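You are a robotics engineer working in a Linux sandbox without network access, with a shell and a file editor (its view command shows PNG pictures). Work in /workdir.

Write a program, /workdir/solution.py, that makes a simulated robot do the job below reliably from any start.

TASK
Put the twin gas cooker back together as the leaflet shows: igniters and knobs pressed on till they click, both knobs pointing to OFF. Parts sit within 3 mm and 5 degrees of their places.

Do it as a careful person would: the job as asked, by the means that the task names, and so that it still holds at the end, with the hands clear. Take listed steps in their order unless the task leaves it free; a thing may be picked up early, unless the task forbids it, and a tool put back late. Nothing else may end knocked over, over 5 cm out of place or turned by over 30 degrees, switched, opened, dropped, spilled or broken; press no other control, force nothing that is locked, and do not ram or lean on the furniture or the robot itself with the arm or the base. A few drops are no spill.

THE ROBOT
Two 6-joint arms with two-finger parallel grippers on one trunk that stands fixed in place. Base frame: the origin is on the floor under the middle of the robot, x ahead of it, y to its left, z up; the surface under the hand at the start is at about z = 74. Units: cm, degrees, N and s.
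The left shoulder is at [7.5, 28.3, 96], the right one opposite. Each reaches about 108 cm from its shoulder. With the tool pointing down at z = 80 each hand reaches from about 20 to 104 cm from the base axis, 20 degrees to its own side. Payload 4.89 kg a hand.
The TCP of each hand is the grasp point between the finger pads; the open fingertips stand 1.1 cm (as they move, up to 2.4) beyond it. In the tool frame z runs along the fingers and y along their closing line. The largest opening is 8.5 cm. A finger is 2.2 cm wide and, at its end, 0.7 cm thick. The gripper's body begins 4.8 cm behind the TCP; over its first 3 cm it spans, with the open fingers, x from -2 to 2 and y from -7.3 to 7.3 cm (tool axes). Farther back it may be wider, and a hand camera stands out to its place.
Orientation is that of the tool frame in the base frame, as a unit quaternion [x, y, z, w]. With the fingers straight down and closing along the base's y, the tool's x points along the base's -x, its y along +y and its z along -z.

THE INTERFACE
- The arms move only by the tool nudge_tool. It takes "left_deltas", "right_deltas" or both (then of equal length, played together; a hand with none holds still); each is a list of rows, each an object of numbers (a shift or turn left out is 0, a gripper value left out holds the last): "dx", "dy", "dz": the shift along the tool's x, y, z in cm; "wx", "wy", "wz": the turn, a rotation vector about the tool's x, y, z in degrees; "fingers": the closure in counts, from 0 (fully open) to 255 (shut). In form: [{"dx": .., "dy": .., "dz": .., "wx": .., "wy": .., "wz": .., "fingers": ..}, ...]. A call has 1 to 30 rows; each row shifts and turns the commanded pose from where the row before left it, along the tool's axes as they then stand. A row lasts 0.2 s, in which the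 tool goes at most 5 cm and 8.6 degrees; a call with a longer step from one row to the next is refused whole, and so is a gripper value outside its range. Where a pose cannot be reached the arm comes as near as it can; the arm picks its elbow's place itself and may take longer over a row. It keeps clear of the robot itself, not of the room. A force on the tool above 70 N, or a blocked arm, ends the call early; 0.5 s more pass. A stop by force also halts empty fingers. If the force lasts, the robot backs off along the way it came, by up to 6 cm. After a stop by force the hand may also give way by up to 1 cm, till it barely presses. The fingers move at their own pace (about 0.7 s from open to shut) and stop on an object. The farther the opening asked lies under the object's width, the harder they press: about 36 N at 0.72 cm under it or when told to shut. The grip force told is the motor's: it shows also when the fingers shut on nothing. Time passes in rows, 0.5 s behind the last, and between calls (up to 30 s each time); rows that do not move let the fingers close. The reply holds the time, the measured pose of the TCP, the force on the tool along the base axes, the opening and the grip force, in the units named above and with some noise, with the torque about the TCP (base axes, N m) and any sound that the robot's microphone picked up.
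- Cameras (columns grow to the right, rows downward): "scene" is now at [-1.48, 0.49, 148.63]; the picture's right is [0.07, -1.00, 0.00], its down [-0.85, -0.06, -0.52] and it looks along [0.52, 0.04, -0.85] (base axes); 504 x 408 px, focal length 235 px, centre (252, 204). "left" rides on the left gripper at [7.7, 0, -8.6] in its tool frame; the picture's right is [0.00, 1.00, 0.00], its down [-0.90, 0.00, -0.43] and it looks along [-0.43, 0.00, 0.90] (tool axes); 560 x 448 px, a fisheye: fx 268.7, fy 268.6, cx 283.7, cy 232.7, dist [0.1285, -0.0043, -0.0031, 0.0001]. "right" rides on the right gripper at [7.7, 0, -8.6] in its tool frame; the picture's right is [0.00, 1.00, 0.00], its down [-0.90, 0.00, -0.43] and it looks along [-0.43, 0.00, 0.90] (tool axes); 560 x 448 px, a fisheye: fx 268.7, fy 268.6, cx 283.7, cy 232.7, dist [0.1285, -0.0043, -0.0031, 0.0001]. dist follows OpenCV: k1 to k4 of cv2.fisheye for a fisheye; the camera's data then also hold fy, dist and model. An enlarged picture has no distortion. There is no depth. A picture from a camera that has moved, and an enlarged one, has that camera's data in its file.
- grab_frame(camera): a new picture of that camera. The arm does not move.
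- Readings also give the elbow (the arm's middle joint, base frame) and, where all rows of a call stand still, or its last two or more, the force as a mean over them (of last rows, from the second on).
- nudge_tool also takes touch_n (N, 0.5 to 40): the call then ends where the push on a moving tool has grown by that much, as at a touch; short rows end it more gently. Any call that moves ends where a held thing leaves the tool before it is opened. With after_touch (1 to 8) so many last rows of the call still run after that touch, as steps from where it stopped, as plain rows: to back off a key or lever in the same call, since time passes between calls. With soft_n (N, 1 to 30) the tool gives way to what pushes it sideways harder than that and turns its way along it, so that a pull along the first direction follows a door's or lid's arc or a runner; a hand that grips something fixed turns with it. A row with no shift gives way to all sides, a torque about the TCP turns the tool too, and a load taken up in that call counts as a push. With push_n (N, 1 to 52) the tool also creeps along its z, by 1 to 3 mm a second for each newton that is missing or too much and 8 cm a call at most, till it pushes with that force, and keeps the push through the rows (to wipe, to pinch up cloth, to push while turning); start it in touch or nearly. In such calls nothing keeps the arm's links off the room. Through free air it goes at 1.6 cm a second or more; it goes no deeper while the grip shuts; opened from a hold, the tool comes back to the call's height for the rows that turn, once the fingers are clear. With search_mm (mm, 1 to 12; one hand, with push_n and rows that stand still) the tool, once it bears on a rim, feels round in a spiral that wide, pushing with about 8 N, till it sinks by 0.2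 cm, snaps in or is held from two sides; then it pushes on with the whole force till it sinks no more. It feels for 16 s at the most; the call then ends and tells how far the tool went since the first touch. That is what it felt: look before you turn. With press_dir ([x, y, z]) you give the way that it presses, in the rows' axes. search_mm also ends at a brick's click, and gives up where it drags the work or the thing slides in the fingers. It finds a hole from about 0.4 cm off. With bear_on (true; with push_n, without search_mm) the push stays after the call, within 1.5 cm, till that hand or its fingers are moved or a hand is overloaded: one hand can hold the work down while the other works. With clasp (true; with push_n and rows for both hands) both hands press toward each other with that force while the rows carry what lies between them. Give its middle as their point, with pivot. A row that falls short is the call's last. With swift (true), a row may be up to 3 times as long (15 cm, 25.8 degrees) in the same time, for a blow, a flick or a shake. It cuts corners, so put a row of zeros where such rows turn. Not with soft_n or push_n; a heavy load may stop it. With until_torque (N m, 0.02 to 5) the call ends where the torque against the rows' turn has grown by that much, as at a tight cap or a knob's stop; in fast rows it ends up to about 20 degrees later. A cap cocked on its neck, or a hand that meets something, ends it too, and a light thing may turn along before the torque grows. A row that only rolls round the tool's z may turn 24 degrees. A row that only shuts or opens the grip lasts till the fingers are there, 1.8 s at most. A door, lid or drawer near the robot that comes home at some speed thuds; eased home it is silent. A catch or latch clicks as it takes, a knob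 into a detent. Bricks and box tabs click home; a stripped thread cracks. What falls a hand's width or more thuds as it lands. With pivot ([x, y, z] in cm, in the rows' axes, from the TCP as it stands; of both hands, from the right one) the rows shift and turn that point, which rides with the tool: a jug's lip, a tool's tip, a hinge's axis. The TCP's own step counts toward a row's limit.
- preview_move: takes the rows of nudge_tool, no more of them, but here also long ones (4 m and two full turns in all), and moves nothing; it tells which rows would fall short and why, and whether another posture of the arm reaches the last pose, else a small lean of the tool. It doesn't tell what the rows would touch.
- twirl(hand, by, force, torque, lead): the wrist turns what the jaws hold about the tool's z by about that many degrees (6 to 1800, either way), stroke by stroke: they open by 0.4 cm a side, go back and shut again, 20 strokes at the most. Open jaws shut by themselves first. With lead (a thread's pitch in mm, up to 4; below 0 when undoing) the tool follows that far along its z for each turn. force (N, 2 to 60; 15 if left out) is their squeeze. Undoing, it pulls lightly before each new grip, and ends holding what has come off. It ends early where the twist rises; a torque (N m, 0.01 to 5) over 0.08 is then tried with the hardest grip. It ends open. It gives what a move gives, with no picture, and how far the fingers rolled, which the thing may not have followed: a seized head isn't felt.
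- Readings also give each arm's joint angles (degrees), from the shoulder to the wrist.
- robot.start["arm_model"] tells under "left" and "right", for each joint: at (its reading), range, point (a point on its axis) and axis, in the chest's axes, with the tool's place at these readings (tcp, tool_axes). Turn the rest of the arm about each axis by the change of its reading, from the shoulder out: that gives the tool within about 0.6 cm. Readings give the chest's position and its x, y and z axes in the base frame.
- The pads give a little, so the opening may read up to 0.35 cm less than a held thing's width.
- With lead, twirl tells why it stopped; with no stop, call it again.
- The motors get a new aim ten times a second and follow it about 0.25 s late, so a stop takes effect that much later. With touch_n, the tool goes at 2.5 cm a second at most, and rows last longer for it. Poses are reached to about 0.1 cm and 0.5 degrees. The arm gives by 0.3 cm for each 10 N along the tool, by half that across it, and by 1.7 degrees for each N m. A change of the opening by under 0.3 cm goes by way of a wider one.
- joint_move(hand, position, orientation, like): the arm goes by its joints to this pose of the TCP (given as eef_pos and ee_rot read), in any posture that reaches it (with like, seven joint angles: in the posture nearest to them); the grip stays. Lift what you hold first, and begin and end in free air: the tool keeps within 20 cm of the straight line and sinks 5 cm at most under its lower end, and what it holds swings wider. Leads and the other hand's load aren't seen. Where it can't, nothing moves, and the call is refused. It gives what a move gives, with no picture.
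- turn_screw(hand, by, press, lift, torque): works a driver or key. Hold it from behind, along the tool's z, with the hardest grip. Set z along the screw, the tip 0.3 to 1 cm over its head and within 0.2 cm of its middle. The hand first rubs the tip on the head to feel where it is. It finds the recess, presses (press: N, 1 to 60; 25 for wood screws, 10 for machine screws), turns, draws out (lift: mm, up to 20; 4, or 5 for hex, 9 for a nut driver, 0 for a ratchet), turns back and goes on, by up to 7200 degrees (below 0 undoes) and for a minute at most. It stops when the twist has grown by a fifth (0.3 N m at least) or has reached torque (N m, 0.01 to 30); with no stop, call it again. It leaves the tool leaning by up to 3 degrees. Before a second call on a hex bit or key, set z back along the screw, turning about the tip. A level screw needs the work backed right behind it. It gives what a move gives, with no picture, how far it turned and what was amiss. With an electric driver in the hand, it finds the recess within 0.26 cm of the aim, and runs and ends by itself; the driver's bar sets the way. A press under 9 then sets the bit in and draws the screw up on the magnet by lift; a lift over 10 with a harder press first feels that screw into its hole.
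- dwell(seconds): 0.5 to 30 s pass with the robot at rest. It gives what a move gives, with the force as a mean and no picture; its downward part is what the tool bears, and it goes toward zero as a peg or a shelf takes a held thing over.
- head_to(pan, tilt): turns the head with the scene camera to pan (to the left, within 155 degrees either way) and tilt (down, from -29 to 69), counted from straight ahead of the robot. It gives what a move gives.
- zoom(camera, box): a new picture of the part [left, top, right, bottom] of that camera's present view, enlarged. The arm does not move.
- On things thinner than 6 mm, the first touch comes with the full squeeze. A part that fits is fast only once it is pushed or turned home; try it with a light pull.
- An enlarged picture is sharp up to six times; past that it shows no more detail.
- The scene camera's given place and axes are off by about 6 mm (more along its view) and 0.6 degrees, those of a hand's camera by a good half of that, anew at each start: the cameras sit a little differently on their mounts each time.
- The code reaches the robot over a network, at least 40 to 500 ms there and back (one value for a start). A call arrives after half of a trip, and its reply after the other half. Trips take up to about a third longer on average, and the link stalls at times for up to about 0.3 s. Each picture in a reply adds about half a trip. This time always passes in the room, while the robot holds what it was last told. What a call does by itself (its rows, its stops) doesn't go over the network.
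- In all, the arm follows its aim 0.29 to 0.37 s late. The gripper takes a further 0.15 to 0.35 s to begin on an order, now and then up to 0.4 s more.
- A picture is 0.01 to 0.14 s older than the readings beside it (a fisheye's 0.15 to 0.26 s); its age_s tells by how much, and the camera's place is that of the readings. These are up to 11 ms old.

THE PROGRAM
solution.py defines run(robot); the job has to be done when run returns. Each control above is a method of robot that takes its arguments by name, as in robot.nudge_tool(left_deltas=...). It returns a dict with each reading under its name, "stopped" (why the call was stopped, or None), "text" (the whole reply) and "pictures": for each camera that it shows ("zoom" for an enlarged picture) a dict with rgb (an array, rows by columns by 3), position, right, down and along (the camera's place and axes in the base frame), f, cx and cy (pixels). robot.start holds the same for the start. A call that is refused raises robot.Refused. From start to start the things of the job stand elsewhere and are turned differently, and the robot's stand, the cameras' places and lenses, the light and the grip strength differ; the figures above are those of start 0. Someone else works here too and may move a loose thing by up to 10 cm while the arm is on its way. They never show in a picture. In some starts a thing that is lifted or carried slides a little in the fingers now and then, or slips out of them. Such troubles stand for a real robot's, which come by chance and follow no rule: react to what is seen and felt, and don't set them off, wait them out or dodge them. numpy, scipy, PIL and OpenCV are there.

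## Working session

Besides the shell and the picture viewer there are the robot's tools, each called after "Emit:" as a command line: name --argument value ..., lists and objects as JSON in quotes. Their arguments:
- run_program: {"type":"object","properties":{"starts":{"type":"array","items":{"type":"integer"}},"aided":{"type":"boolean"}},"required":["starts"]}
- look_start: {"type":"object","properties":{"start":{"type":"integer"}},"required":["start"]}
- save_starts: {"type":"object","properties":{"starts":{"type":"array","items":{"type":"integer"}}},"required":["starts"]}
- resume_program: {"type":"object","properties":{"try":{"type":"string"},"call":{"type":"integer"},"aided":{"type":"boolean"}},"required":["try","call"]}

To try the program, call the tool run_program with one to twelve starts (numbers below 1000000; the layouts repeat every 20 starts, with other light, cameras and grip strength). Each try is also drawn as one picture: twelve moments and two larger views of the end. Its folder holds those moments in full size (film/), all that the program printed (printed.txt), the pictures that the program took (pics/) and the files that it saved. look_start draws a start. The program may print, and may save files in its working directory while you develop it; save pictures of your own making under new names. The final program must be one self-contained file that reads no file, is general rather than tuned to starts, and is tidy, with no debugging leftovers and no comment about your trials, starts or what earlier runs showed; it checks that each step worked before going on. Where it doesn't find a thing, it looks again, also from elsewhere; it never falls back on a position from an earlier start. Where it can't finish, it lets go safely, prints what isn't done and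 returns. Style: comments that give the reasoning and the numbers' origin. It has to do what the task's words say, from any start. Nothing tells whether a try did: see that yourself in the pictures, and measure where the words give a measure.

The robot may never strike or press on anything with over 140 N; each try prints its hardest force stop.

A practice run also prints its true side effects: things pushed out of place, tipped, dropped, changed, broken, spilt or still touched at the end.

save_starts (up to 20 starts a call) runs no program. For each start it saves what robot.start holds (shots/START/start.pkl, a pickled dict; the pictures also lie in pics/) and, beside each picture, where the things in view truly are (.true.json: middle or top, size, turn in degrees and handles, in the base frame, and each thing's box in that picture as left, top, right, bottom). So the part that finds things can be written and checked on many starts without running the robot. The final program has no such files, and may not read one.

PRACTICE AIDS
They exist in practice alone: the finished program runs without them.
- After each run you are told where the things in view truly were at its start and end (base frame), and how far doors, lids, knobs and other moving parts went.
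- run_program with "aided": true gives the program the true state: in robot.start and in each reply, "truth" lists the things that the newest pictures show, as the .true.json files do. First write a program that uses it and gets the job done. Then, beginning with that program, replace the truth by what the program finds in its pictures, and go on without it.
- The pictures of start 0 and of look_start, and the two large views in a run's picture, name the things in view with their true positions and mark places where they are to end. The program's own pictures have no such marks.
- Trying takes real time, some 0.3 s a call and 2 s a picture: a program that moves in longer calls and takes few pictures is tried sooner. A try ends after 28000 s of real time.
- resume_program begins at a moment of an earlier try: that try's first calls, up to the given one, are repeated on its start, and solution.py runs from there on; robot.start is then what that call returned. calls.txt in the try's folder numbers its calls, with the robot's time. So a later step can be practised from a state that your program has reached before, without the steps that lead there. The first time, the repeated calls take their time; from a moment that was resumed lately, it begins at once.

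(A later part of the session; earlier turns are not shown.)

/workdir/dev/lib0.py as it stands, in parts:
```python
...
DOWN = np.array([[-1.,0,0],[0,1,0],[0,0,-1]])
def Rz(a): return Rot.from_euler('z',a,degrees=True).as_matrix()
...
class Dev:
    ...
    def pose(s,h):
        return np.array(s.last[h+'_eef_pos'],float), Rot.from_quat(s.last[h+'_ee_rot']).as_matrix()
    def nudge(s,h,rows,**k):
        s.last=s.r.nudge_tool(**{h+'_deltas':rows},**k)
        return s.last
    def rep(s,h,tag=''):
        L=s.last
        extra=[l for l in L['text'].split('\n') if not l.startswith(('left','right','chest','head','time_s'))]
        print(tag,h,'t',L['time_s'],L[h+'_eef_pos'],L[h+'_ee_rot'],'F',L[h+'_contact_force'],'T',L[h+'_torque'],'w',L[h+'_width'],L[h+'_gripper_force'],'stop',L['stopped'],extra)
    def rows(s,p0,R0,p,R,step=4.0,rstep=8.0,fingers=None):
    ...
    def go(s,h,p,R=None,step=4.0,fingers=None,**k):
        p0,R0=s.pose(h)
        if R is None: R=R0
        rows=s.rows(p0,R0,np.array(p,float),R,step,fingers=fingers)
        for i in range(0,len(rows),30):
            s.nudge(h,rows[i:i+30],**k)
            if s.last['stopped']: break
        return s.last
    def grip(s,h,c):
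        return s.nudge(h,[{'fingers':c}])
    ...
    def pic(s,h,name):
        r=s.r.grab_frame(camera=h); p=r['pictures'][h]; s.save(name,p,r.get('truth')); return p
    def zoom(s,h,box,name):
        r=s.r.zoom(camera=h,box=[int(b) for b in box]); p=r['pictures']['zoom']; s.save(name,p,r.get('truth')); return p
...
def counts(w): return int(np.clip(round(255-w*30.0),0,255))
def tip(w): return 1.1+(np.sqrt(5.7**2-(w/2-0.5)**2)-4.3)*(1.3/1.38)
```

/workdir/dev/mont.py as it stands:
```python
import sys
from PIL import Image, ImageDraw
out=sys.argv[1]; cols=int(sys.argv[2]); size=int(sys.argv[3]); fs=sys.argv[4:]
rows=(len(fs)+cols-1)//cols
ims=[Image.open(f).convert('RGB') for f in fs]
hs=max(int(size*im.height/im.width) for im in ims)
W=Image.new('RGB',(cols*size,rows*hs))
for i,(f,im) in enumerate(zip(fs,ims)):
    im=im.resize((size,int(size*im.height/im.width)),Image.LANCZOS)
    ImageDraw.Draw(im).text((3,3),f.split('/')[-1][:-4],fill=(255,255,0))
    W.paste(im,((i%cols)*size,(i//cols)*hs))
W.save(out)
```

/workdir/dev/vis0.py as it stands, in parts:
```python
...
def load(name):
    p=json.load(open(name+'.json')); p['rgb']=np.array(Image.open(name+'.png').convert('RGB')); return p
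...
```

View /workdir/pics/m1.png

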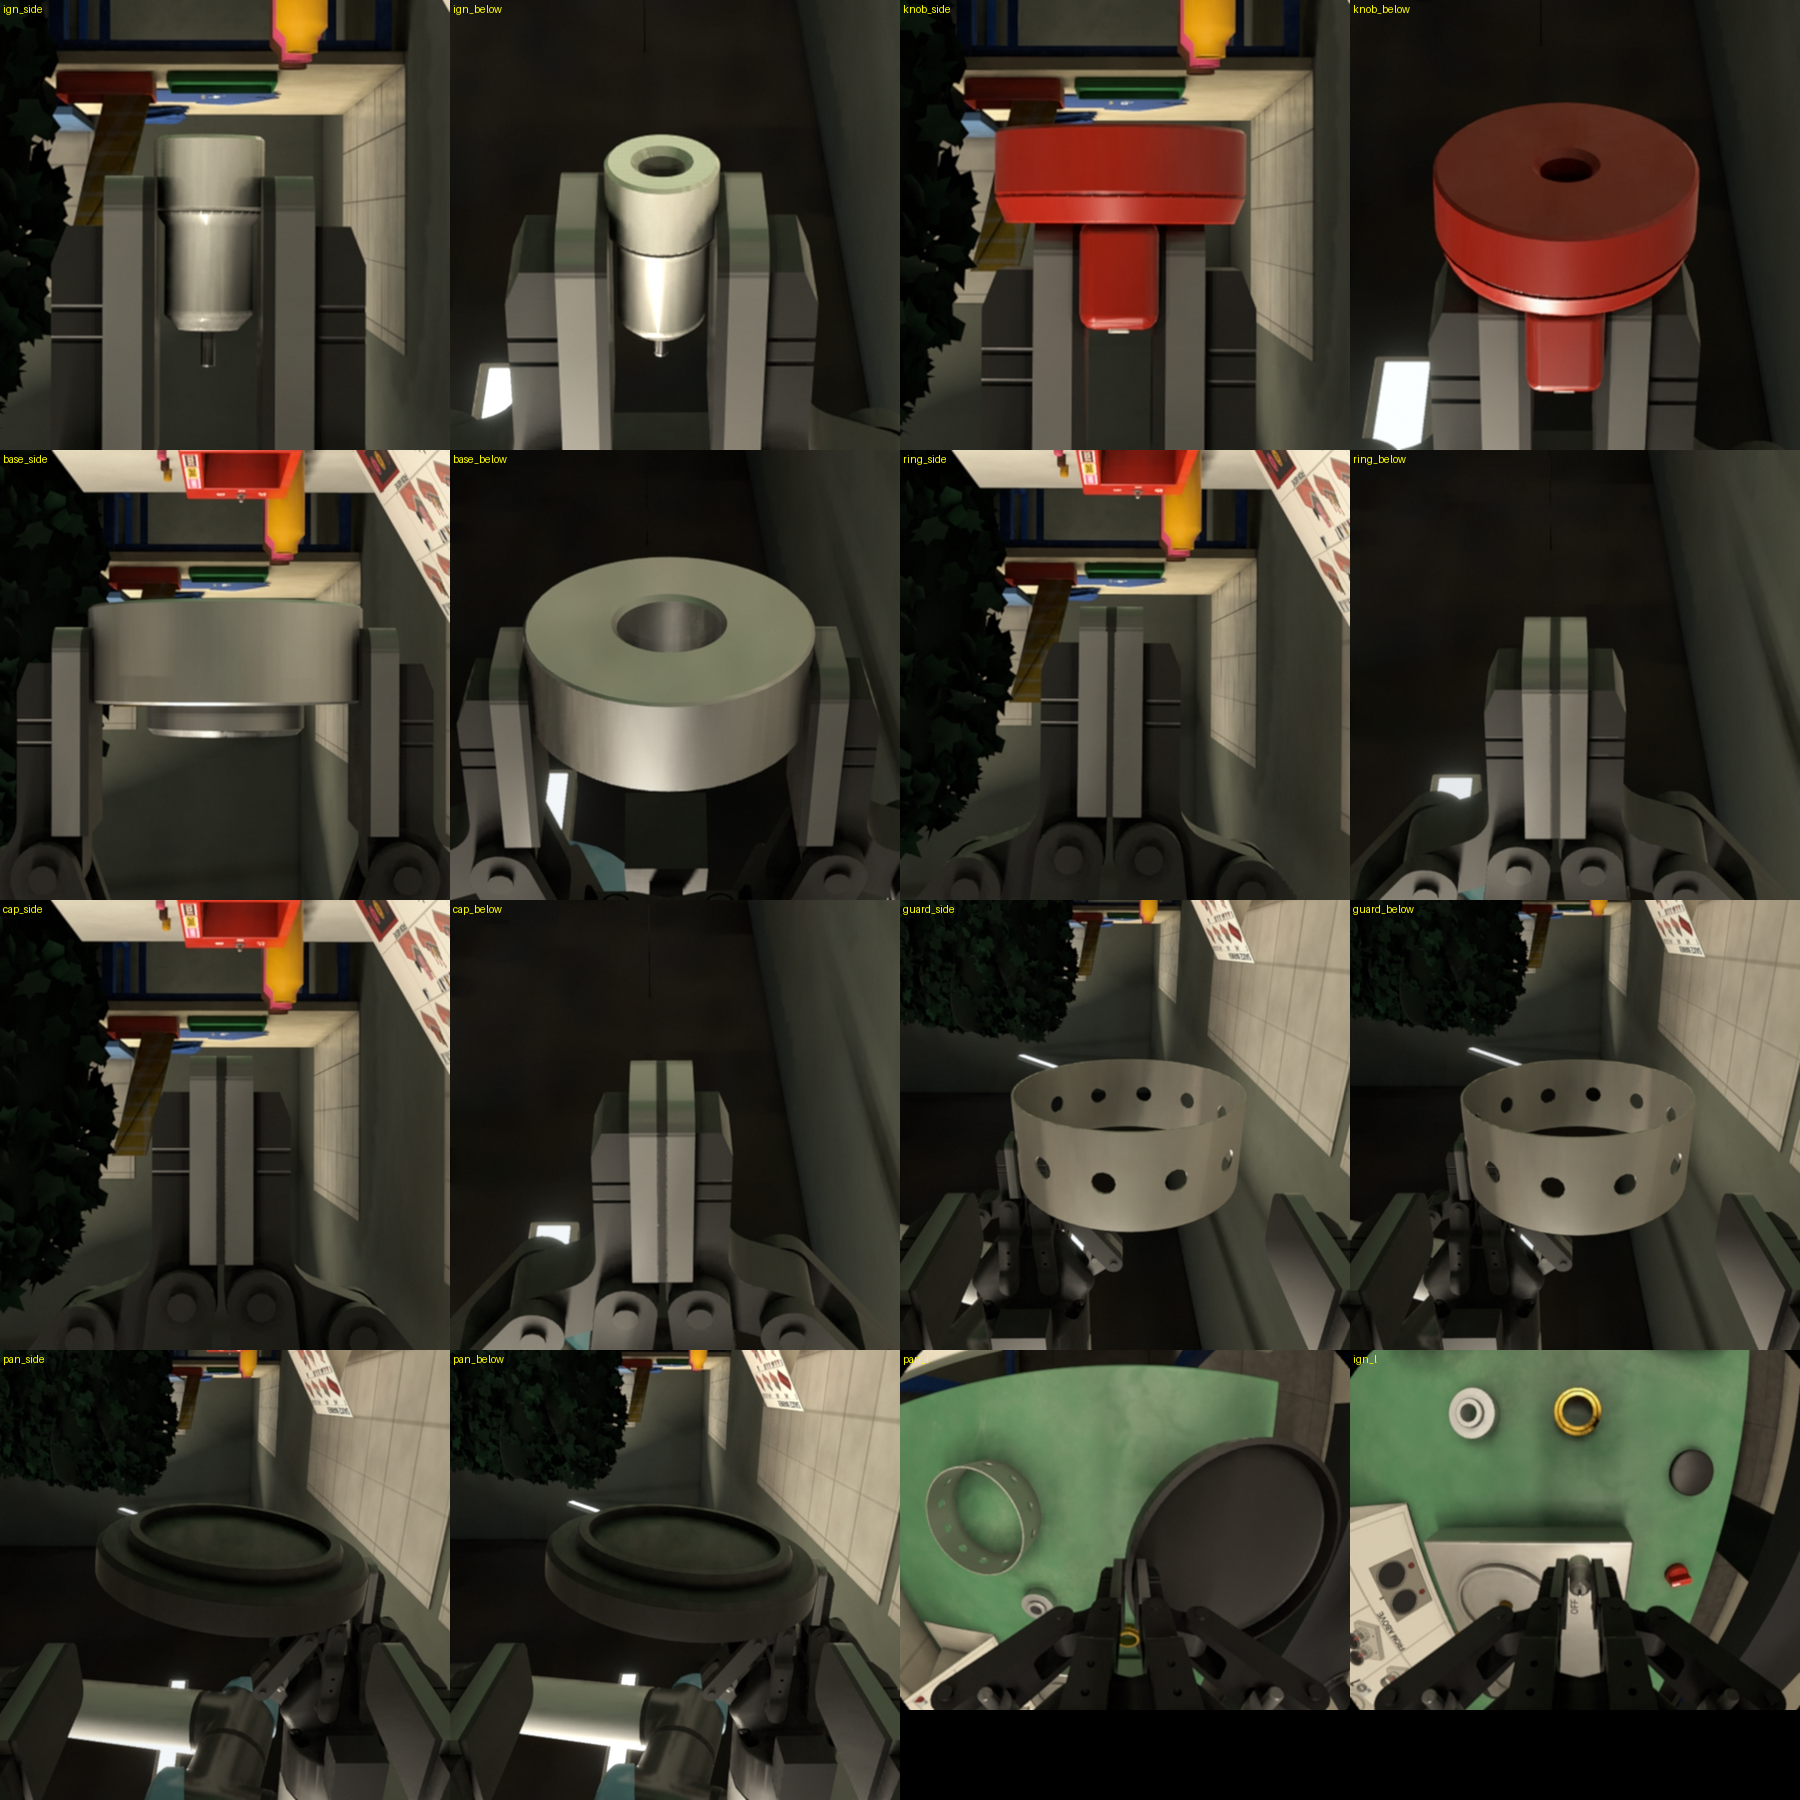

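```bash
cd /workdir/runs/007_start0; python3 ../../dev/mont.py ../../pics/m1.png 3 560 base_l.png ring_g.png ring_l.png cap_g.png cap_l.png guard_l.png; grep -n "cap\|ring" printed.txt | cut -c1-400 | head -12; python3 -c "
import json
for n in ['base_g','base_l','ring_g','ring_l','cap_g','cap_l','pan_g','pan_l','pan_side','guard_l','guard_side']:
    print(n,[(t['name'],t['centre'],t['tilt']) for t in json.load(open(n+'.json'))['truth'] if t['name'] in('flame ring','burner cap','crepe pan','wind guard') and t['centre'][1]<0])
"
```

```text
20:ring down right t 104.9 [45.2, -24.6, 76.35] [-0.707, 0.707, 0.0, -0.001] F [-0.8, -0.2, 0.7] T [0.02, -0.01, 0.0] w 6.4 0.0 stop None []
21:ring grip right t 107.9 [45.2, -24.6, 76.4] [-0.706, 0.708, 0.001, -0.001] F [0.1, 0.1, 2.2] T [0.01, 0.02, 0.02] w 0.0 28.6 stop None []
22:ring lift right t 111.5 [45.41, -24.66, 89.98] [-0.706, 0.708, 0.001, -0.001] F [-1.6, -0.5, -0.5] T [-0.02, 0.02, -0.02] w 0.0 29.2 stop None []
25:ring set right t 128.7 [45.39, -24.65, 76.39] [-0.706, 0.708, 0.0, 0.0] F [0.4, -0.6, 0.2] T [0.0, -0.01, -0.01] w 0.0 29.4 stop stopped in row 5 (right hand): the force on the tool changed by as much as was asked; the commanded pose now lies on the row's line, as far along as the tool got ["stopped in row 5 (right hand): the force on the tool changed by as much as was asked; the commanded pose
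26:cap down right t 135.2 [32.05, -18.68, 76.34] [-0.706, 0.708, 0.001, -0.002] F [0.5, -0.4, 1.4] T [0.01, -0.03, 0.0] w 7.01 0.0 stop None []
27:cap grip right t 138.3 [32.04, -18.69, 76.34] [-0.706, 0.708, 0.001, -0.002] F [0.4, -0.2, 0.1] T [-0.02, -0.06, 0.0] w 5.43 35.4 stop None []
28:cap lift right t 142.6 [32.08, -18.7, 89.89] [0.709, -0.705, -0.001, -0.001] F [0.8, -0.5, 0.0] T [-0.01, -0.01, 0.0] w 0.0 27.8 stop None []
31:cap set right t 160.2 [32.16, -18.67, 76.39] [0.708, -0.706, 0.0, 0.0] F [-0.5, 0.6, 2.1] T [0.04, 0.0, 0.0] w 0.0 28.0 stop stopped in row 5 (right hand): the force on the tool changed by as much as was asked; the commanded pose now lies on the row's line, as far along as the tool got ["stopped in row 5 (right hand): the force on the tool changed by as much as was asked; the commanded pose now
base_g [('flame ring', [45.3, -24.6, 74.8], 0), ('burner cap', [32.1, -18.7, 74.6], 0), ('wind guard', [60.1, -40.3, 76.6], 0), ('crepe pan', [34.5, -40.4, 75.2], 0)]
base_l [('flame ring', [45.3, -24.6, 74.8], 0), ('burner cap', [32.1, -18.7, 74.6], 0), ('wind guard', [60.1, -40.3, 76.6], 0), ('crepe pan', [34.5, -40.4, 75.2], 0)]
ring_g [('flame ring', [41.7, -18.4, 74.8], 0), ('burner cap', [32.1, -18.7, 74.6], 0), ('wind guard', [60.1, -40.3, 76.6], 0), ('crepe pan', [34.5, -40.4, 75.2], 0)]
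ring_l [('flame ring', [41.7, -18.4, 74.8], 0), ('burner cap', [32.1, -18.7, 74.6], 0), ('wind guard', [60.1, -40.3, 76.6], 0), ('crepe pan', [34.5, -40.4, 75.2], 0)]
cap_g [('flame ring', [41.7, -18.4, 74.8], 0), ('burner cap', [32.0, -18.7, 74.6], 0), ('wind guard', [60.1, -40.3, 76.6], 0), ('crepe pan', [34.5, -40.4, 75.2], 0)]
cap_l [('flame ring', [42.4, -18.5, 74.8], 0), ('burner cap', [37.8, -16.1, 74.6], 0), ('wind guard', [60.1, -40.3, 76.6], 0), ('crepe pan', [34.5, -40.4, 75.2], 0)]
pan_g [('flame ring', [42.5, -18.5, 74.8], 0), ('burner cap', [38.3, -15.8, 74.6], 0), ('wind guard', [60.0, -40.0, 76.6], 0), ('crepe pan', [34.4, -40.4, 75.3], 0)]
pan_l [('flame ring', [42.5, -18.5, 74.8], 0), ('burner cap', [38.3, -15.8, 74.6], 0), ('wind guard', [60.0, -40.0, 76.6], 0), ('crepe pan', [34.7, -40.8, 86.8], 6)]
pan_side [('flame ring', [42.5, -18.5, 74.8], 0), ('burner cap', [38.3, -15.8, 74.6], 0), ('wind guard', [60.0, -40.0, 76.6], 0), ('crepe pan', [50.2, -12.2, 105.5], 5)]
guard_l [('flame ring', [42.5, -18.5, 74.8], 0), ('burner cap', [38.3, -15.8, 74.6], 0), ('wind guard', [59.9, -40.1, 86.9], 1), ('crepe pan', [34.5, -40.4, 75.2], 0)]
guard_side [('flame ring', [42.5, -18.5, 74.8], 0), ('burner cap', [38.3, -15.8, 74.6], 0), ('wind guard', [49.8, -11.9, 107.4], 0), ('crepe pan', [34.5, -40.4, 75.2], 0)]
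```

View /workdir/pics/m1.png

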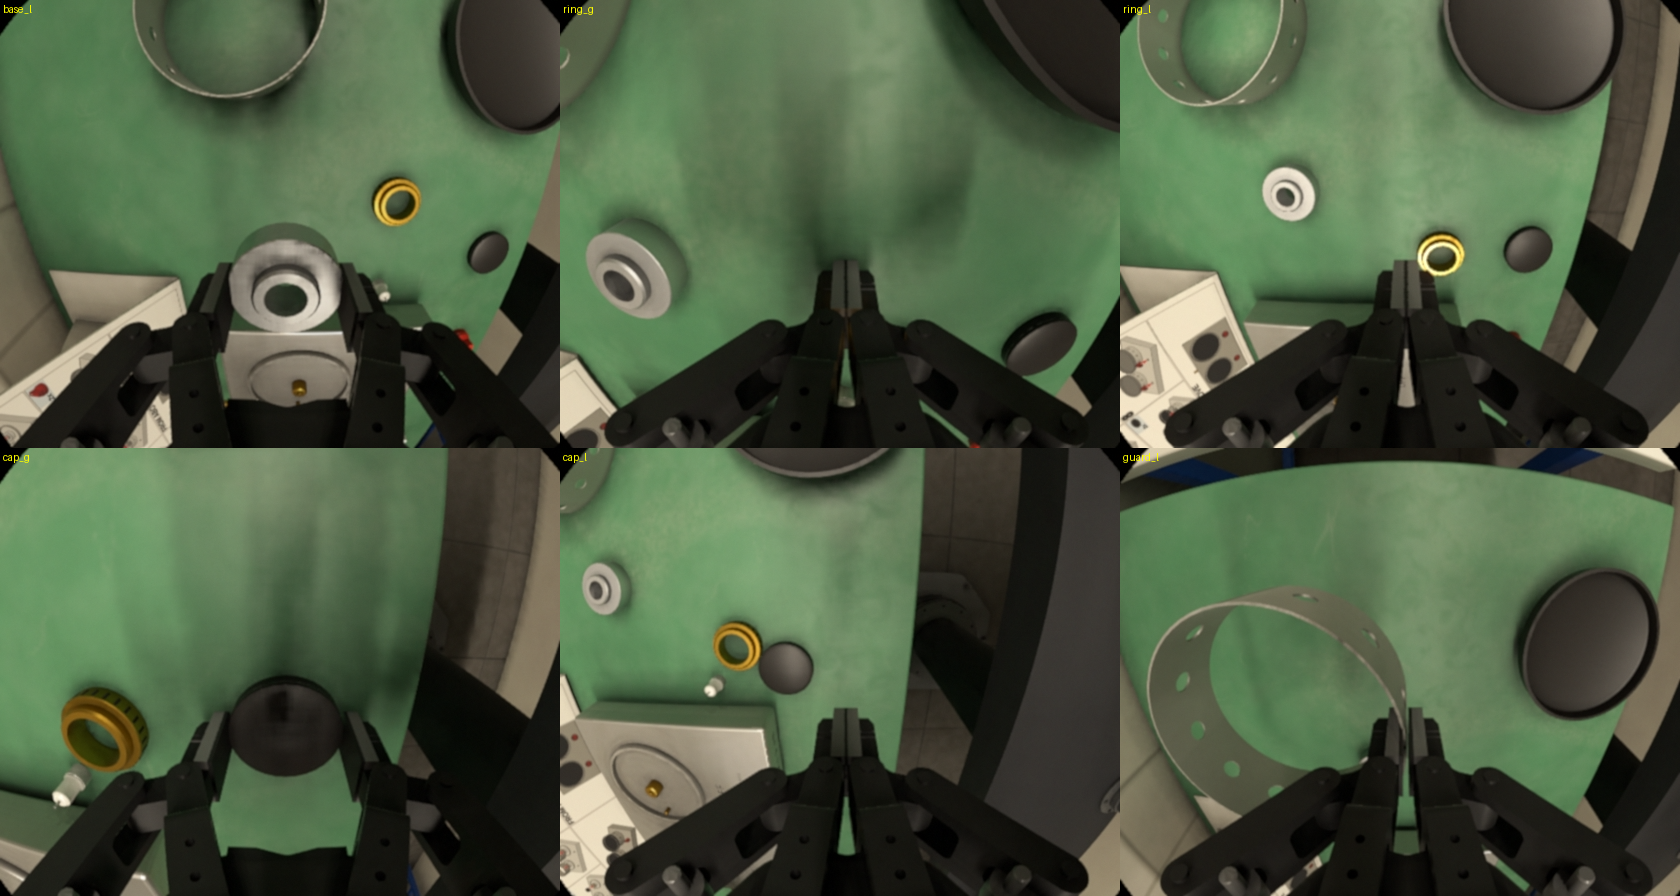

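```bash
cd /workdir/dev; python3 - <<'EOF'
s=open('lib0.py').read()
s=s.replace("if not l.startswith(('left','right','chest','head','time_s'))]","if not l.startswith(('left_','right_','left joints','right joints','chest','head','time_s','stopped'))]").replace("'stop',L['stopped'],extra","'stop',(L['stopped'] or '')[:70],extra")
open('lib0.py','w').write(s)
EOF
cat > e4.py <<'EOF'
def run(robot):
    D=Dev(robot)
    B=np.array([54.375,6.0]); RB=Rz(-0.14)[:2,:2]
    def still(h,n=3): D.nudge(h,[{'dx':0}]*n)
    def find(name,xy):
        ts=[t for t in D.last['truth'] if t['name']==name]
        return min(ts,key=lambda t:np.hypot(*(np.array(t['centre'][:2])-xy)))
    def show(name,xy,tag):
        t=find(name,xy); print('   truth',tag,t['centre'],t['yaw'],t['tilt'],t['foot_top_z']); return t
    D.go('left',[45,50,104],DOWN); h='right'
    D.go(h,[45,-25,95],DOWN)
    for name,xy,w,tz,off,seat,zs in [('spark igniter',(45.3,-14.4),1.5,0.5,(0,0),(0,-4.7),79),('burner base',(56.2,-25.1),5.2,0.6,(0,0),(0,-9),79),('flame ring',(45.3,-24.6),4.8,0.2,(0,0),(0,-9),80.8),('burner cap',(32.1,-18.7),5.4,0.15,(0,0),(0,-9),82),('wind guard',(60.1,-40.3),0.3,3.0,(0,-6.7),(0,-9),79),('crepe pan',(34.5,-40.4),0.5,1.0,(0,-7.75),(0,-9),83.6),('gas knob',(31.3,-4.4),1.0,1.4,(0,0),(-11.3,-9),79.2)]:
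        n=name.split()[1]; off=np.array(off)
        S=B+RB@seat
        for attempt in range(4):
            D.go(h,[*D.pose(h)[0][:2],94])
            t=find(name,xy); xy=np.array(t['centre'][:2]); g=xy+off
            yaw=t['yaw']+90 if n=='knob' else 90 if n=='igniter' else 0
            R=Rz(yaw)@DOWN
            z=74+tz+tip(w)
            D.go(h,[g[0],g[1],90],R,fingers=counts(w+1.6)); D.go(h,[g[0],g[1],z+5],R); D.pic(h,n+'_pre'); still(h)
            t=show(name,xy,'pre')
            if np.hypot(*(np.array(t['centre'][:2])-xy))>0.3: continue
            D.go(h,[g[0],g[1],z],R,step=2.5); D.rep(h,n+' down')
            D.grip(h,255); D.rep(h,n+' grip'); show(name,xy,'grip')
            if D.last[h+'_width']<0.1: continue
            D.go(h,[g[0],g[1],z+2],R,step=2); D.rep(h,n+' lift'); show(name,xy,'lift')
            hz=zs+tz+tip(w)
            D.go(h,[g[0],g[1],max(hz+2.5,z+8)],R,step=2); D.rep(h,n+' lift'); show(name,xy,'lift')
            R2=DOWN if n!='igniter' else R
            D.go(h,[*(S+off),max(hz+2.5,z+8)],R2); D.rep(h,n+' over'); t=show(name,S,'over')
            if D.last[h+'_width']<0.1: continue
            break
        still(h); D.zoom(h,[284-90,290-90,284+90,290+90],n+'_over')
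        p,_=D.pose(h); t=show(name,S,'over'); e=S-np.array(t['centre'][:2])
        D.go(h,[*(p[:2]+e),hz+2],R2)
        D.nudge(h,[{'dz':0.25}]*14,touch_n=3); D.rep(h,n+' touch %.2f'%(D.pose(h)[0][2]-hz)); show(name,S,'touch')
        if n in('igniter','knob'):
            for f in (6,10,15,25):
                D.nudge(h,[{'dz':0}]*4,push_n=f); D.rep(h,n+' push%d %.2f'%(f,D.pose(h)[0][2]-hz)); show(name,S,'push')
        else:
            D.nudge(h,[{'dz':0}]*4,push_n=6); D.rep(h,n+' push %.2f'%(D.pose(h)[0][2]-hz)); show(name,S,'push')
        D.grip(h,counts(w+0.8)); D.rep(h,n+' open')
        p,_=D.pose(h); D.go(h,[*p[:2],p[2]+8]); still(h); show(name,S,'end')
        D.zoom(h,[284-90,233-90,284+90,233+90],n+'_end')
EOF
cat lib0.py e4.py > ../solution.py
```

```text
(no output)
```

Emit:
run_program --starts '[0]' --aided true

```text
start 0: the program ran to its end; ended at 197 s after 151 calls; force stops 1, the hardest at 76 N; side effects: none; picture: runs/008_start0/film.png
truly, at the start (base frame, cm): cooker body middle [52.4, 5.9, 77.2], turned -90.0 degrees; burner base middle [34.0, 34.0, 75.2], turned 103.0 degrees; flame ring middle [53.2, 32.3, 74.8], turned 103.0 degrees; burner cap middle [66.2, 31.9, 74.6], turned -9.0 degrees; wind guard middle [35.4, 50.5, 76.6], turned -36.0 degrees; crepe pan middle [57.0, 52.4, 75.2], turned 66.0 degrees; burner base middle [56.2, -25.1, 75.2], turned 50.0 degrees; flame ring middle [45.3, -24.6, 74.8], turned -98.0 degrees; burner cap middle [32.1, -18.7, 74.6], turned 158.0 degrees; wind guard middle [60.1, -40.3, 76.6], turned 100.0 degrees; crepe pan middle [34.5, -40.4, 75.2], turned 26.0 degrees; spark igniter middle [32.2, 23.8, 75.5], turned 89.0 degrees; gas knob middle [41.1, 29.4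, 75.3], turned 97.0 degrees; spark igniter middle [45.3, -14.4, 75.5], turned -93.0 degrees; gas knob middle [31.3, -4.4, 75.3], turned -77.0 degrees; leaflet middle [77.8, 5.6, 87.3], turned -90.0 degrees
truly, at the end (base frame, cm): cooker body middle [51.7, 13.1, 77.2], turned -87.0 degrees; burner base middle [34.0, 34.0, 75.2], turned 103.0 degrees; flame ring middle [53.0, 33.5, 74.8], turned 108.0 degrees; burner cap middle [66.2, 31.9, 74.6], turned -9.0 degrees; wind guard middle [35.4, 50.5, 76.6], turned -36.0 degrees; crepe pan middle [57.0, 52.4, 75.2], turned 66.0 degrees; burner base middle [54.2, 4.2, 80.2], turned 28.0 degrees; flame ring middle [51.4, 11.7, 81.0], turned 141.0 degrees; burner cap middle [51.0, 13.2, 79.6], turned -124.0 degrees; wind guard middle [55.2, -13.3, 76.6], turned 105.0 degrees; crepe pan middle [55.7, -6.7, 80.6], turned 39.0 degrees; spark igniter middle [32.2, 23.8, 75.5], turned 89.0 degrees; gas knob middle [40.8, 32.3, 75.3], turned 95.0 degrees; spark igniter middle [53.9, 8.5, 80.6], turned -93.0 degrees; gas knob middle [43.1, -2.9, 80.3], turned -90.0 degrees; leaflet middle [77.8, 5.6, 87.3], turned -90.0 degrees
0.01] w 2.59 0.0 stop  ['stops so far: 1, the hardest at 76 N']
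knob grip right t 177.4 [31.3, -4.46, 77.71] [-0.114, 0.993, 0.0, 0.002] F [-0.1, -0.6, -0.2] T [0.0, 0.01, 0.02] w 0.98 35.9 stop  ['stops so far: 1, the hardest at 76 N']
   truth grip [31.3, -4.5, 75.3] -77.0 1 [74.0, 76.6]
knob lift right t 178.5 [31.29, -4.38, 79.79] [-0.114, 0.993, 0.0, 0.001] F [0.3, -0.6, -0.3] T [0.0, -0.02, -0.01] w 0.98 35.1 stop  ['stops so far: 1, the hardest at 76 N']
   truth lift [31.3, -4.4, 77.4] -77.0 1 [76.1, 78.7]
knob lift right t 180.0 [31.39, -4.39, 85.89] [-0.11, 0.994, -0.003, -0.002] F [0.3, 0.6, 0.0] T [-0.01, 0.04, 0.02] w 0.98 35.8 stop  ['stops so far: 1, the hardest at 76 N']
   truth lift [31.3, -4.4, 83.5] -77.0 1 [82.2, 84.8]
knob over right t 181.2 [43.05, -2.88, 85.83] [-0.003, 1.0, 0.002, 0.0] F [-0.6, 0.2, -0.2] T [0.01, -0.01, -0.04] w 0.98 36.0 stop  ['stops so far: 1, the hardest at 76 N']
   truth over [43.0, -2.9, 83.4] -90.0 0 [82.1, 84.7]
   truth over [43.0, -2.9, 83.4] -90.0 0 [82.0, 84.7]
knob touch -0.32 right t 186.6 [43.09, -2.94, 82.7] [0.002, 1.0, 0.002, 0.0] F [0.2, -0.4, 0.4] T [0.06, 0.0, 0.0] w 0.98 35.7 stop stopped in row 11 (right hand): the force on the tool changed by as mu ['stops so far: 1, the hardest at 76 N']
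   truth touch [43.0, -3.0, 80.3] -90.0 0 [79.0, 81.6]
knob push6 -0.33 right t 188.1 [43.09, -2.94, 82.69] [0.002, 1.0, 0.002, 0.001] F [-1.2, -0.5, 4.6] T [0.02, -0.02, -0.02] w 0.98 36.0 stop  ['stops so far: 1, the hardest at 76 N']
   truth push [43.0, -2.9, 80.3] -90.0 0 [79.0, 81.6]
knob push10 -0.33 right t 189.5 [43.09, -2.93, 82.69] [0.002, 1.0, 0.002, 0.001] F [-2.9, -1.2, 9.9] T [-0.01, 0.04, -0.01] w 0.98 36.3 stop  ['stops so far: 1, the hardest at 76 N']
   truth push [43.0, -2.9, 80.3] -90.0 0 [79.0, 81.6]
knob push15 -0.33 right t 191.0 [43.11, -2.93, 82.69] [0.002, 1.0, 0.002, 0.001] F [-3.4, -2.0, 14.6] T [-0.05, 0.1, -0.01] w 0.98 35.6 stop  ['stops so far: 1, the hardest at 76 N']
   truth push [43.1, -2.9, 80.3] -90.0 0 [79.0, 81.6]
knob push25 -0.34 right t 192.5 [43.12, -2.91, 82.68] [0.002, 1.0, 0.002, 0.001] F [-5.2, -4.0, 25.3] T [-0.07, 0.16, 0.01] w 0.98 35.1 stop  ['stops so far: 1, the hardest at 76 N']
   truth push [43.1, -2.9, 80.3] -90.0 0 [79.0, 81.6]
knob open right t 194.5 [43.13, -2.91, 82.69] [0.002, 1.0, 0.002, 0.0] F [1.0, 0.7, -0.1] T [0.02, 0.0, -0.01] w 1.79 0.0 stop  ['stops so far: 1, the hardest at 76 N']
   truth end [43.1, -2.9, 80.3] -90.0 0 [79.0, 81.6]
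```

```bash
cd /workdir/runs/008_start0; cat printed.txt | sed 's/ right t / /' | cut -c1-260
```

```text
   truth pre [45.3, -14.4, 75.5] -93.0 0 [74.0, 77.1]
igniter down 11.8 [45.24, -14.38, 76.9] [0.71, -0.705, -0.002, -0.001] F [0.2, 0.3, -0.3] T [-0.02, 0.02, 0.03] w 3.12 0.0 stop  []
igniter grip 13.0 [45.25, -14.39, 76.89] [0.71, -0.705, -0.002, -0.001] F [-0.4, -0.3, -0.9] T [-0.01, 0.02, 0.0] w 1.45 35.6 stop  []
   truth grip [45.2, -14.4, 75.6] -93.0 0 [74.0, 77.1]
igniter lift 14.1 [45.35, -14.41, 78.86] [-0.707, 0.708, -0.002, -0.002] F [0.4, 0.2, -0.9] T [0.0, 0.03, 0.03] w 1.45 36.0 stop  []
   truth lift [45.3, -14.4, 77.5] -94.0 1 [76.0, 79.1]
igniter lift 15.6 [45.37, -14.42, 84.94] [-0.707, 0.708, 0.002, 0.002] F [-0.3, 0.4, -0.5] T [0.03, -0.01, 0.02] w 1.45 35.2 stop  []
   truth lift [45.4, -14.4, 83.6] -94.0 0 [82.1, 85.2]
igniter over 17.2 [54.38, 1.36, 84.83] [-0.707, 0.708, -0.002, 0.001] F [0.5, 0.2, -0.2] T [-0.02, 0.0, 0.0] w 1.45 35.8 stop  []
   truth over [54.4, 1.3, 83.5] -94.0 1 [81.9, 85.1]
   truth over [54.4, 1.3, 83.5] -94.0 1 [81.9, 85.1]
igniter touch 0.65 21.9 [54.35, 1.2, 82.56] [-0.707, 0.708, 0.0, -0.001] F [1.0, -0.1, -0.5] T [0.04, -0.05, 0.03] w 1.45 36.0 stop stopped in row 8 (right hand): the force on the tool changed by as muc []
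   truth touch [54.3, 1.2, 81.2] -94.0 0 [79.7, 82.8]
igniter push6 -0.02 23.3 [54.41, 1.23, 81.89] [-0.707, 0.708, 0.001, -0.002] F [-0.5, -1.4, 5.5] T [0.0, 0.07, -0.01] w 1.45 36.4 stop  ['heard: snap']
   truth push [54.4, 1.2, 80.6] -94.0 0 [79.0, 82.1]
igniter push10 -0.02 24.8 [54.4, 1.23, 81.89] [-0.707, 0.708, 0.0, -0.001] F [0.3, -1.3, 11.6] T [0.03, 0.05, 0.01] w 1.45 36.2 stop  []
   truth push [54.4, 1.2, 80.6] -94.0 0 [79.0, 82.1]
igniter push15 -0.03 26.2 [54.4, 1.23, 81.88] [-0.706, 0.708, -0.001, -0.001] F [0.4, -2.0, 13.8] T [-0.02, 0.11, 0.02] w 1.45 36.2 stop  []
   truth push [54.4, 1.2, 80.6] -94.0 0 [79.0, 82.1]
igniter push25 -0.09 27.7 [54.38, 1.25, 81.82] [-0.706, 0.708, -0.001, 0.0] F [-3.0, -2.6, 23.3] T [-0.05, 0.04, 0.03] w 1.45 36.1 stop  []
   truth push [54.4, 1.2, 80.6] -95.0 0 [79.0, 82.1]
igniter open 29.8 [54.38, 1.25, 81.81] [-0.706, 0.708, -0.001, 0.0] F [-0.9, -0.2, 0.4] T [0.03, -0.02, 0.03] w 2.24 0.0 stop  []
   truth end [54.4, 1.2, 80.6] -95.0 0 [79.0, 82.1]
   truth pre [56.2, -25.1, 75.2] 50.0 0 [74.0, 76.4]
base down 40.7 [56.25, -25.01, 76.6] [-0.001, 1.0, 0.001, 0.0] F [0.2, 0.3, -0.4] T [-0.03, 0.02, 0.0] w 6.83 0.1 stop  []
base grip 42.8 [56.21, -25.04, 76.64] [-0.001, 1.0, 0.001, 0.001] F [0.1, -1.1, -0.7] T [0.0, -0.02, -0.02] w 5.18 35.6 stop  []
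   truth grip [56.2, -25.0, 75.2] 50.0 0 [74.0, 76.4]
base lift 43.9 [56.18, -25.13, 78.58] [-0.001, 1.0, 0.001, -0.003] F [-0.1, 0.0, -0.9] T [0.0, -0.02, 0.0] w 5.18 35.8 stop  []
   truth lift [56.2, -25.1, 77.1] 50.0 0 [75.9, 78.4]
base lift 45.3 [56.2, -25.11, 84.66] [-0.001, 1.0, 0.001, -0.001] F [0.2, 0.6, -0.2] T [0.01, 0.01, 0.03] w 5.18 35.1 stop  []
   truth lift [56.2, -25.1, 83.2] 50.0 0 [82.0, 84.4]
base over 48.0 [54.49, -3.03, 84.6] [-0.001, 1.0, -0.003, 0.004] F [0.8, -0.5, -0.6] T [-0.02, 0.01, 0.03] w 5.18 36.3 stop  []
   truth over [54.5, -3.0, 83.2] 50.0 1 [81.9, 84.4]
   truth over [54.5, -3.0, 83.2] 50.0 1 [81.9, 84.4]
base touch 1.34 52.8 [54.36, -2.96, 82.98] [0.003, 1.0, 0.002, -0.001] F [0.3, -0.3, -0.2] T [0.04, 0.03, 0.01] w 5.18 36.0 stop stopped in row 5 (right hand): the force on the tool changed by as muc []
   truth touch [54.3, -3.0, 81.5] 49.0 0 [80.3, 82.8]
base push 1.28 54.3 [54.3, -2.97, 82.92] [0.003, 1.0, 0.004, -0.001] F [-0.1, -4.2, 5.3] T [0.15, 0.02, -0.01] w 5.18 35.7 stop  []
   truth push [54.3, -3.0, 81.5] 49.0 0 [80.3, 82.7]
base open 56.2 [54.28, -3.07, 82.95] [0.003, 1.0, 0.004, -0.001] F [0.0, -2.4, 0.5] T [-0.04, -0.02, 0.02] w 5.98 0.0 stop  []
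   truth end [54.4, -3.1, 80.2] 49.0 0 [79.0, 81.4]
   truth pre [45.3, -24.6, 74.8] -98.0 0 [74.0, 75.7]
ring down 65.9 [45.32, -24.6, 76.24] [-0.001, 1.0, -0.002, -0.001] F [0.5, -0.6, 1.5] T [-0.01, 0.05, 0.01] w 6.38 0.0 stop  []
ring grip 68.1 [45.34, -24.61, 76.25] [-0.001, 1.0, -0.002, 0.0] F [1.1, 0.6, -0.3] T [-0.02, -0.02, 0.0] w 4.73 36.0 stop  []
   truth grip [45.3, -24.6, 74.9] -98.0 0 [74.0, 75.7]
ring lift 69.2 [45.31, -24.63, 78.24] [0.004, 1.0, 0.003, -0.002] F [-0.5, 0.3, -1.2] T [-0.05, 0.0, -0.02] w 4.73 35.9 stop  []
   truth lift [45.2, -24.6, 76.9] -98.0 1 [76.0, 77.7]
ring lift 70.6 [45.22, -24.53, 85.69] [-0.001, 1.0, -0.002, 0.0] F [0.1, -0.2, -1.1] T [0.04, 0.02, 0.02] w 4.73 35.2 stop  []
   truth lift [45.2, -24.5, 84.3] -98.0 0 [83.4, 85.1]
ring over 72.5 [54.26, -2.9, 85.66] [-0.001, 1.0, -0.001, 0.003] F [-0.3, -0.6, -0.7] T [0.06, 0.01, -0.01] w 4.73 35.6 stop  []
   truth over [54.2, -2.9, 84.3] -98.0 0 [83.4, 85.1]
   truth over [54.2, -3.0, 84.3] -98.0 0 [83.4, 85.1]
ring touch 0.42 77.3 [54.54, -2.97, 83.53] [-0.001, 1.0, 0.003, -0.002] F [-0.8, -0.6, -0.7] T [-0.04, 0.0, -0.03] w 4.73 35.6 stop stopped in row 9 (right hand): the force on the tool changed by as muc []
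   truth touch [54.5, -3.0, 82.1] -98.0 1 [81.2, 83.0]
ring push -0.05 78.8 [54.53, -2.97, 83.06] [-0.001, 1.0, 0.001, -0.001] F [-1.2, -0.3, 4.8] T [-0.13, 0.03, -0.04] w 4.73 35.5 stop  []
   truth push [54.5, -3.0, 81.7] -98.0 0 [80.8, 82.5]
ring open 80.5 [54.53, -2.97, 83.07] [-0.001, 1.0, 0.002, -0.001] F [0.4, 0.6, 0.6] T [-0.03, 0.0, -0.02] w 5.59 0.1 stop  []
   truth end [54.5, -3.0, 81.6] -98.0 0 [80.8, 82.5]
   truth pre [32.1, -18.7, 74.6] 158.0 0 [74.0, 75.1]
cap down 90.2 [32.15, -18.67, 76.14] [-0.001, 1.0, -0.003, 0.001] F [-0.6, -0.4, 0.0] T [-0.01, -0.04, -0.02] w 6.95 0.1 stop  []
cap grip 92.0 [32.21, -18.67, 76.15] [-0.001, 1.0, -0.002, 0.001] F [-1.2, -1.3, 0.3] T [-0.01, 0.07, 0.01] w 5.39 36.0 stop  []
   truth grip [32.1, -18.7, 74.6] 158.0 0 [74.0, 75.2]
cap lift 93.1 [32.08, -18.72, 78.04] [-0.001, 1.0, -0.001, -0.003] F [0.1, -0.9, -1.4] T [0.03, 0.03, 0.0] w 5.39 35.4 stop  []
   truth lift [31.9, -18.7, 76.5] 158.0 0 [75.9, 77.1]
cap lift 94.8 [32.16, -18.85, 86.69] [-0.001, 1.0, 0.001, 0.001] F [-0.7, -0.6, -0.9] T [0.02, 0.0, 0.01] w 5.39 35.7 stop  []
   truth lift [32.0, -18.8, 85.1] 158.0 0 [84.5, 85.7]
cap over 97.1 [54.32, -3.02, 86.75] [0.003, 1.0, 0.0, 0.0] F [-0.1, -0.4, -1.1] T [-0.02, 0.0, 0.02] w 5.39 35.5 stop  []
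   truth over [54.2, -3.0, 85.2] 157.0 0 [84.6, 85.8]
   truth over [54.2, -3.0, 85.2] 157.0 0 [84.6, 85.8]
cap touch -0.06 102.1 [54.51, -3.03, 84.09] [-0.001, 1.0, -0.001, 0.0] F [0.1, 1.0, 0.4] T [-0.05, 0.03, -0.03] w 5.37 34.0 stop stopped in row 10 (right hand): the force on the tool changed by as mu []
   truth touch [54.4, -3.0, 82.5] 163.0 0 [81.9, 83.1]
cap push -0.06 103.6 [54.51, -3.02, 84.09] [-0.001, 1.0, -0.002, 0.0] F [-1.2, -0.8, 4.6] T [-0.12, -0.01, 0.0] w 5.37 33.9 stop  []
   truth push [54.4, -3.0, 82.5] 163.0 0 [81.9, 83.1]
cap open 105.1 [54.51, -3.03, 84.09] [-0.001, 1.0, -0.001, 0.0] F [0.0, -1.6, -0.5] T [0.0, -0.02, 0.02] w 6.22 0.1 stop  []
   truth end [54.4, -3.0, 82.5] 163.0 0 [81.9, 83.0]
   truth pre [60.1, -40.3, 76.6] 100.0 0 [74.0, 79.2]
guard down 115.6 [60.07, -47.02, 79.42] [-0.002, 1.0, -0.002, -0.001] F [-0.1, 0.1, -0.4] T [0.01, -0.01, 0.02] w 1.92 0.1 stop  []
guard grip 116.9 [60.09, -47.01, 79.41] [-0.002, 1.0, -0.001, -0.001] F [0.9, -0.8, 0.5] T [0.06, 0.07, 0.09] w 0.27 31.6 stop  []
   truth grip [59.9, -40.5, 76.6] 101.0 0 [74.0, 79.2]
guard lift 117.7 [60.08, -46.91, 81.43] [-0.002, 1.0, -0.003, -0.001] F [0.5, -0.5, -1.8] T [-0.12, -0.03, 0.02] w 0.27 30.9 stop  []
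   truth lift [59.9, -40.4, 78.6] 101.0 1 [75.9, 81.2]
guard lift 119.0 [60.23, -47.09, 87.42] [0.003, 1.0, 0.002, -0.001] F [-0.2, 0.0, -1.9] T [-0.12, 0.05, 0.0] w 0.27 31.8 stop  []
   truth lift [60.2, -40.6, 84.6] 101.0 0 [82.0, 87.2]
guard over 121.6 [55.49, -15.91, 88.17] [0.005, 0.999, -0.033, 0.01] F [-0.5, -0.2, -1.7] T [-0.11, -0.01, 0.01] w 0.27 31.1 stop stopped in row 10 (right hand): the force on the tool passed its limit ['stops so far: 1, the hardest at 76 N']
   truth over [55.5, -9.6, 84.9] 101.0 4 [81.8, 88.0]
   truth over [55.5, -9.6, 85.0] 101.0 4 [81.8, 88.1]
guard touch 2.61 125.3 [54.71, -10.33, 87.02] [0.005, 1.0, -0.007, 0.005] F [1.1, -7.6, 2.2] T [0.06, 0.02, 0.02] w 0.27 31.1 stop stopped in row 2 (right hand): the force on the tool changed by as muc ['stops so far: 1, the hardest at 76 N']
   truth touch [54.7, -3.8, 84.2] 101.0 1 [81.5, 86.9]
guard push 2.52 126.7 [54.68, -10.38, 86.93] [0.006, 1.0, -0.006, 0.006] F [0.1, -7.0, 2.9] T [0.1, 0.05, -0.07] w 0.27 31.5 stop  ['stops so far: 1, the hardest at 76 N']
   truth push [54.7, -3.8, 84.1] 101.0 1 [81.4, 86.8]
guard open 129.5 [54.74, -10.33, 87.02] [0.005, 1.0, -0.006, 0.006] F [-1.1, 0.5, 0.5] T [0.06, 0.03, -0.01] w 1.08 0.0 stop  ['stops so far: 1, the hardest at 76 N']
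   truth end [54.8, -8.8, 79.6] 106.0 30 [73.3, 85.9]
   truth pre [34.5, -40.4, 75.2] 26.0 0 [74.0, 76.5]
pan down 139.5 [34.51, -48.08, 77.58] [0.001, 1.0, 0.001, -0.003] F [-3.5, -0.3, 9.3] T [0.13, 0.01, 0.03] w 2.12 0.4 stop  ['stops so far: 1, the hardest at 76 N']
pan grip 141.0 [34.55, -48.18, 77.61] [0.002, 1.0, 0.004, 0.001] F [1.2, -1.5, 6.5] T [0.33, -0.02, -0.14] w 0.59 34.4 stop  ['stops so far: 1, the hardest at 76 N']
   truth grip [34.4, -40.5, 75.2] 28.0 0 [74.0, 76.5]
pan lift 142.0 [34.43, -48.07, 79.27] [-0.003, 1.0, -0.01, -0.003] F [1.0, 0.3, -3.9] T [-0.28, -0.03, -0.01] w 0.52 34.4 stop  ['stops so far: 1, the hardest at 76 N']
   truth lift [34.2, -40.6, 76.1] 28.0 6 [73.7, 78.5]
pan lift 143.9 [34.39, -48.24, 89.54] [0.001, 1.0, 0.008, 0.002] F [1.1, -0.2, -0.2] T [-0.02, 0.02, -0.01] w 0.83 1.7 stop  ['stops so far: 1, the hardest at 76 N']
   truth lift [34.9, -51.9, 76.3] 26.0 10 [73.1, 79.6]
pan over 145.1 [36.43, -44.47, 89.49] [0.001, 1.0, 0.005, 0.001] F [-0.7, 0.0, -0.3] T [-0.03, 0.03, 0.0] w 0.0 28.2 stop stopped in row 3 (right hand): the held thing left the tool; the comma ['stops so far: 1, the hardest at 76 N']
   truth over [34.7, -52.8, 75.2] 28.0 0 [74.0, 76.5]
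   truth pre [34.7, -52.8, 75.2] 28.0 0 [74.0, 76.5]
pan down 151.5 [34.62, -60.59, 77.61] [-0.004, 1.0, 0.0, -0.002] F [-2.3, 0.4, 4.0] T [0.06, 0.02, 0.04] w 2.07 0.0 stop  ['stops so far: 1, the hardest at 76 N']
pan grip 153.0 [34.62, -60.6, 77.63] [-0.003, 1.0, 0.005, -0.001] F [0.6, -0.3, 5.5] T [0.34, -0.03, -0.03] w 0.49 34.3 stop  ['stops so far: 1, the hardest at 76 N']
   truth grip [34.2, -52.9, 75.2] 32.0 0 [74.0, 76.5]
pan lift 153.9 [34.71, -60.57, 79.21] [0.001, 1.0, -0.008, -0.001] F [0.0, -0.2, -3.8] T [-0.29, -0.01, 0.0] w 0.49 33.3 stop  ['stops so far: 1, the hardest at 76 N']
   truth lift [34.4, -53.1, 76.0] 31.0 6 [73.6, 78.4]
pan lift 155.7 [34.81, -60.69, 89.57] [0.0, 1.0, 0.004, 0.0] F [-0.2, 0.0, -4.6] T [-0.31, 0.0, -0.01] w 0.49 33.7 stop  ['stops so far: 1, the hardest at 76 N']
   truth lift [34.5, -53.1, 86.5] 31.0 5 [84.3, 88.6]
pan over 159.2 [54.38, -10.62, 89.53] [0.0, 1.0, -0.001, 0.003] F [-0.7, 0.3, -4.0] T [-0.29, -0.01, 0.0] w 0.49 33.3 stop  ['stops so far: 1, the hardest at 76 N']
   truth over [54.1, -3.1, 86.4] 31.0 6 [84.3, 88.6]
   truth over [54.1, -3.2, 86.4] 31.0 6 [84.2, 88.6]
pan touch 1.93 162.9 [54.61, -10.52, 88.94] [0.001, 1.0, 0.0, -0.003] F [-1.5, -0.3, -2.6] T [-0.22, -0.02, 0.0] w 0.47 32.9 stop stopped in row 3 (right hand): the force on the tool changed by as muc ['stops so far: 1, the hardest at 76 N']
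   truth touch [54.3, -3.0, 85.9] 31.0 5 [83.7, 88.0]
pan push 1.67 164.3 [54.65, -10.48, 88.68] [0.001, 1.0, 0.003, -0.002] F [0.8, -0.5, 2.7] T [-0.04, -0.02, -0.05] w 0.47 33.0 stop  ['stops so far: 1, the hardest at 76 N']
   truth push [54.3, -2.9, 85.9] 31.0 3 [84.0, 87.8]
pan open 166.5 [54.63, -10.51, 88.72] [0.001, 1.0, 0.004, -0.003] F [-1.0, -0.1, 0.4] T [0.0, -0.03, 0.02] w 1.28 0.0 stop  ['stops so far: 1, the hardest at 76 N']
   truth end [55.7, -6.7, 80.6] 39.0 3 [78.7, 82.5]
   truth pre [31.3, -4.4, 75.3] -77.0 0 [74.0, 76.6]
knob down 176.0 [31.29, -4.45, 77.69] [-0.115, 0.993, -0.001, 0.001] F [0.0, 0.2, -1.4] T [0.03, -0.03, -0.01] w 2.59 0.0 stop  ['stops so far: 1, the hardest at 76 N']
knob grip 177.4 [31.3, -4.46, 77.71] [-0.114, 0.993, 0.0, 0.002] F [-0.1, -0.6, -0.2] T [0.0, 0.01, 0.02] w 0.98 35.9 stop  ['stops so far: 1, the hardest at 76 N']
   truth grip [31.3, -4.5, 75.3] -77.0 1 [74.0, 76.6]
knob lift 178.5 [31.29, -4.38, 79.79] [-0.114, 0.993, 0.0, 0.001] F [0.3, -0.6, -0.3] T [0.0, -0.02, -0.01] w 0.98 35.1 stop  ['stops so far: 1, the hardest at 76 N']
   truth lift [31.3, -4.4, 77.4] -77.0 1 [76.1, 78.7]
knob lift 180.0 [31.39, -4.39, 85.89] [-0.11, 0.994, -0.003, -0.002] F [0.3, 0.6, 0.0] T [-0.01, 0.04, 0.02] w 0.98 35.8 stop  ['stops so far: 1, the hardest at 76 N']
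   truth lift [31.3, -4.4, 83.5] -77.0 1 [82.2, 84.8]
knob over 181.2 [43.05, -2.88, 85.83] [-0.003, 1.0, 0.002, 0.0] F [-0.6, 0.2, -0.2] T [0.01, -0.01, -0.04] w 0.98 36.0 stop  ['stops so far: 1, the hardest at 76 N']
   truth over [43.0, -2.9, 83.4] -90.0 0 [82.1, 84.7]
   truth over [43.0, -2.9, 83.4] -90.0 0 [82.0, 84.7]
knob touch -0.32 186.6 [43.09, -2.94, 82.7] [0.002, 1.0, 0.002, 0.0] F [0.2, -0.4, 0.4] T [0.06, 0.0, 0.0] w 0.98 35.7 stop stopped in row 11 (right hand): the force on the tool changed by as mu ['stops so far: 1, the hardest at 76 N']
   truth touch [43.0, -3.0, 80.3] -90.0 0 [79.0, 81.6]
knob push6 -0.33 188.1 [43.09, -2.94, 82.69] [0.002, 1.0, 0.002, 0.001] F [-1.2, -0.5, 4.6] T [0.02, -0.02, -0.02] w 0.98 36.0 stop  ['stops so far: 1, the hardest at 76 N']
   truth push [43.0, -2.9, 80.3] -90.0 0 [79.0, 81.6]
knob push10 -0.33 189.5 [43.09, -2.93, 82.69] [0.002, 1.0, 0.002, 0.001] F [-2.9, -1.2, 9.9] T [-0.01, 0.04, -0.01] w 0.98 36.3 stop  ['stops so far: 1, the hardest at 76 N']
   truth push [43.0, -2.9, 80.3] -90.0 0 [79.0, 81.6]
knob push15 -0.33 191.0 [43.11, -2.93, 82.69] [0.002, 1.0, 0.002, 0.001] F [-3.4, -2.0, 14.6] T [-0.05, 0.1, -0.01] w 0.98 35.6 stop  ['stops so far: 1, the hardest at 76 N']
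   truth push [43.1, -2.9, 80.3] -90.0 0 [79.0, 81.6]
knob push25 -0.34 192.5 [43.12, -2.91, 82.68] [0.002, 1.0, 0.002, 0.001] F [-5.2, -4.0, 25.3] T [-0.07, 0.16, 0.01] w 0.98 35.1 stop  ['stops so far: 1, the hardest at 76 N']
   truth push [43.1, -2.9, 80.3] -90.0 0 [79.0, 81.6]
knob open 194.5 [43.13, -2.91, 82.69] [0.002, 1.0, 0.002, 0.0] F [1.0, 0.7, -0.1] T [0.02, 0.0, -0.01] w 1.79 0.0 stop  ['stops so far: 1, the hardest at 76 N']
   truth end [43.1, -2.9, 80.3] -90.0 0 [79.0, 81.6]
```

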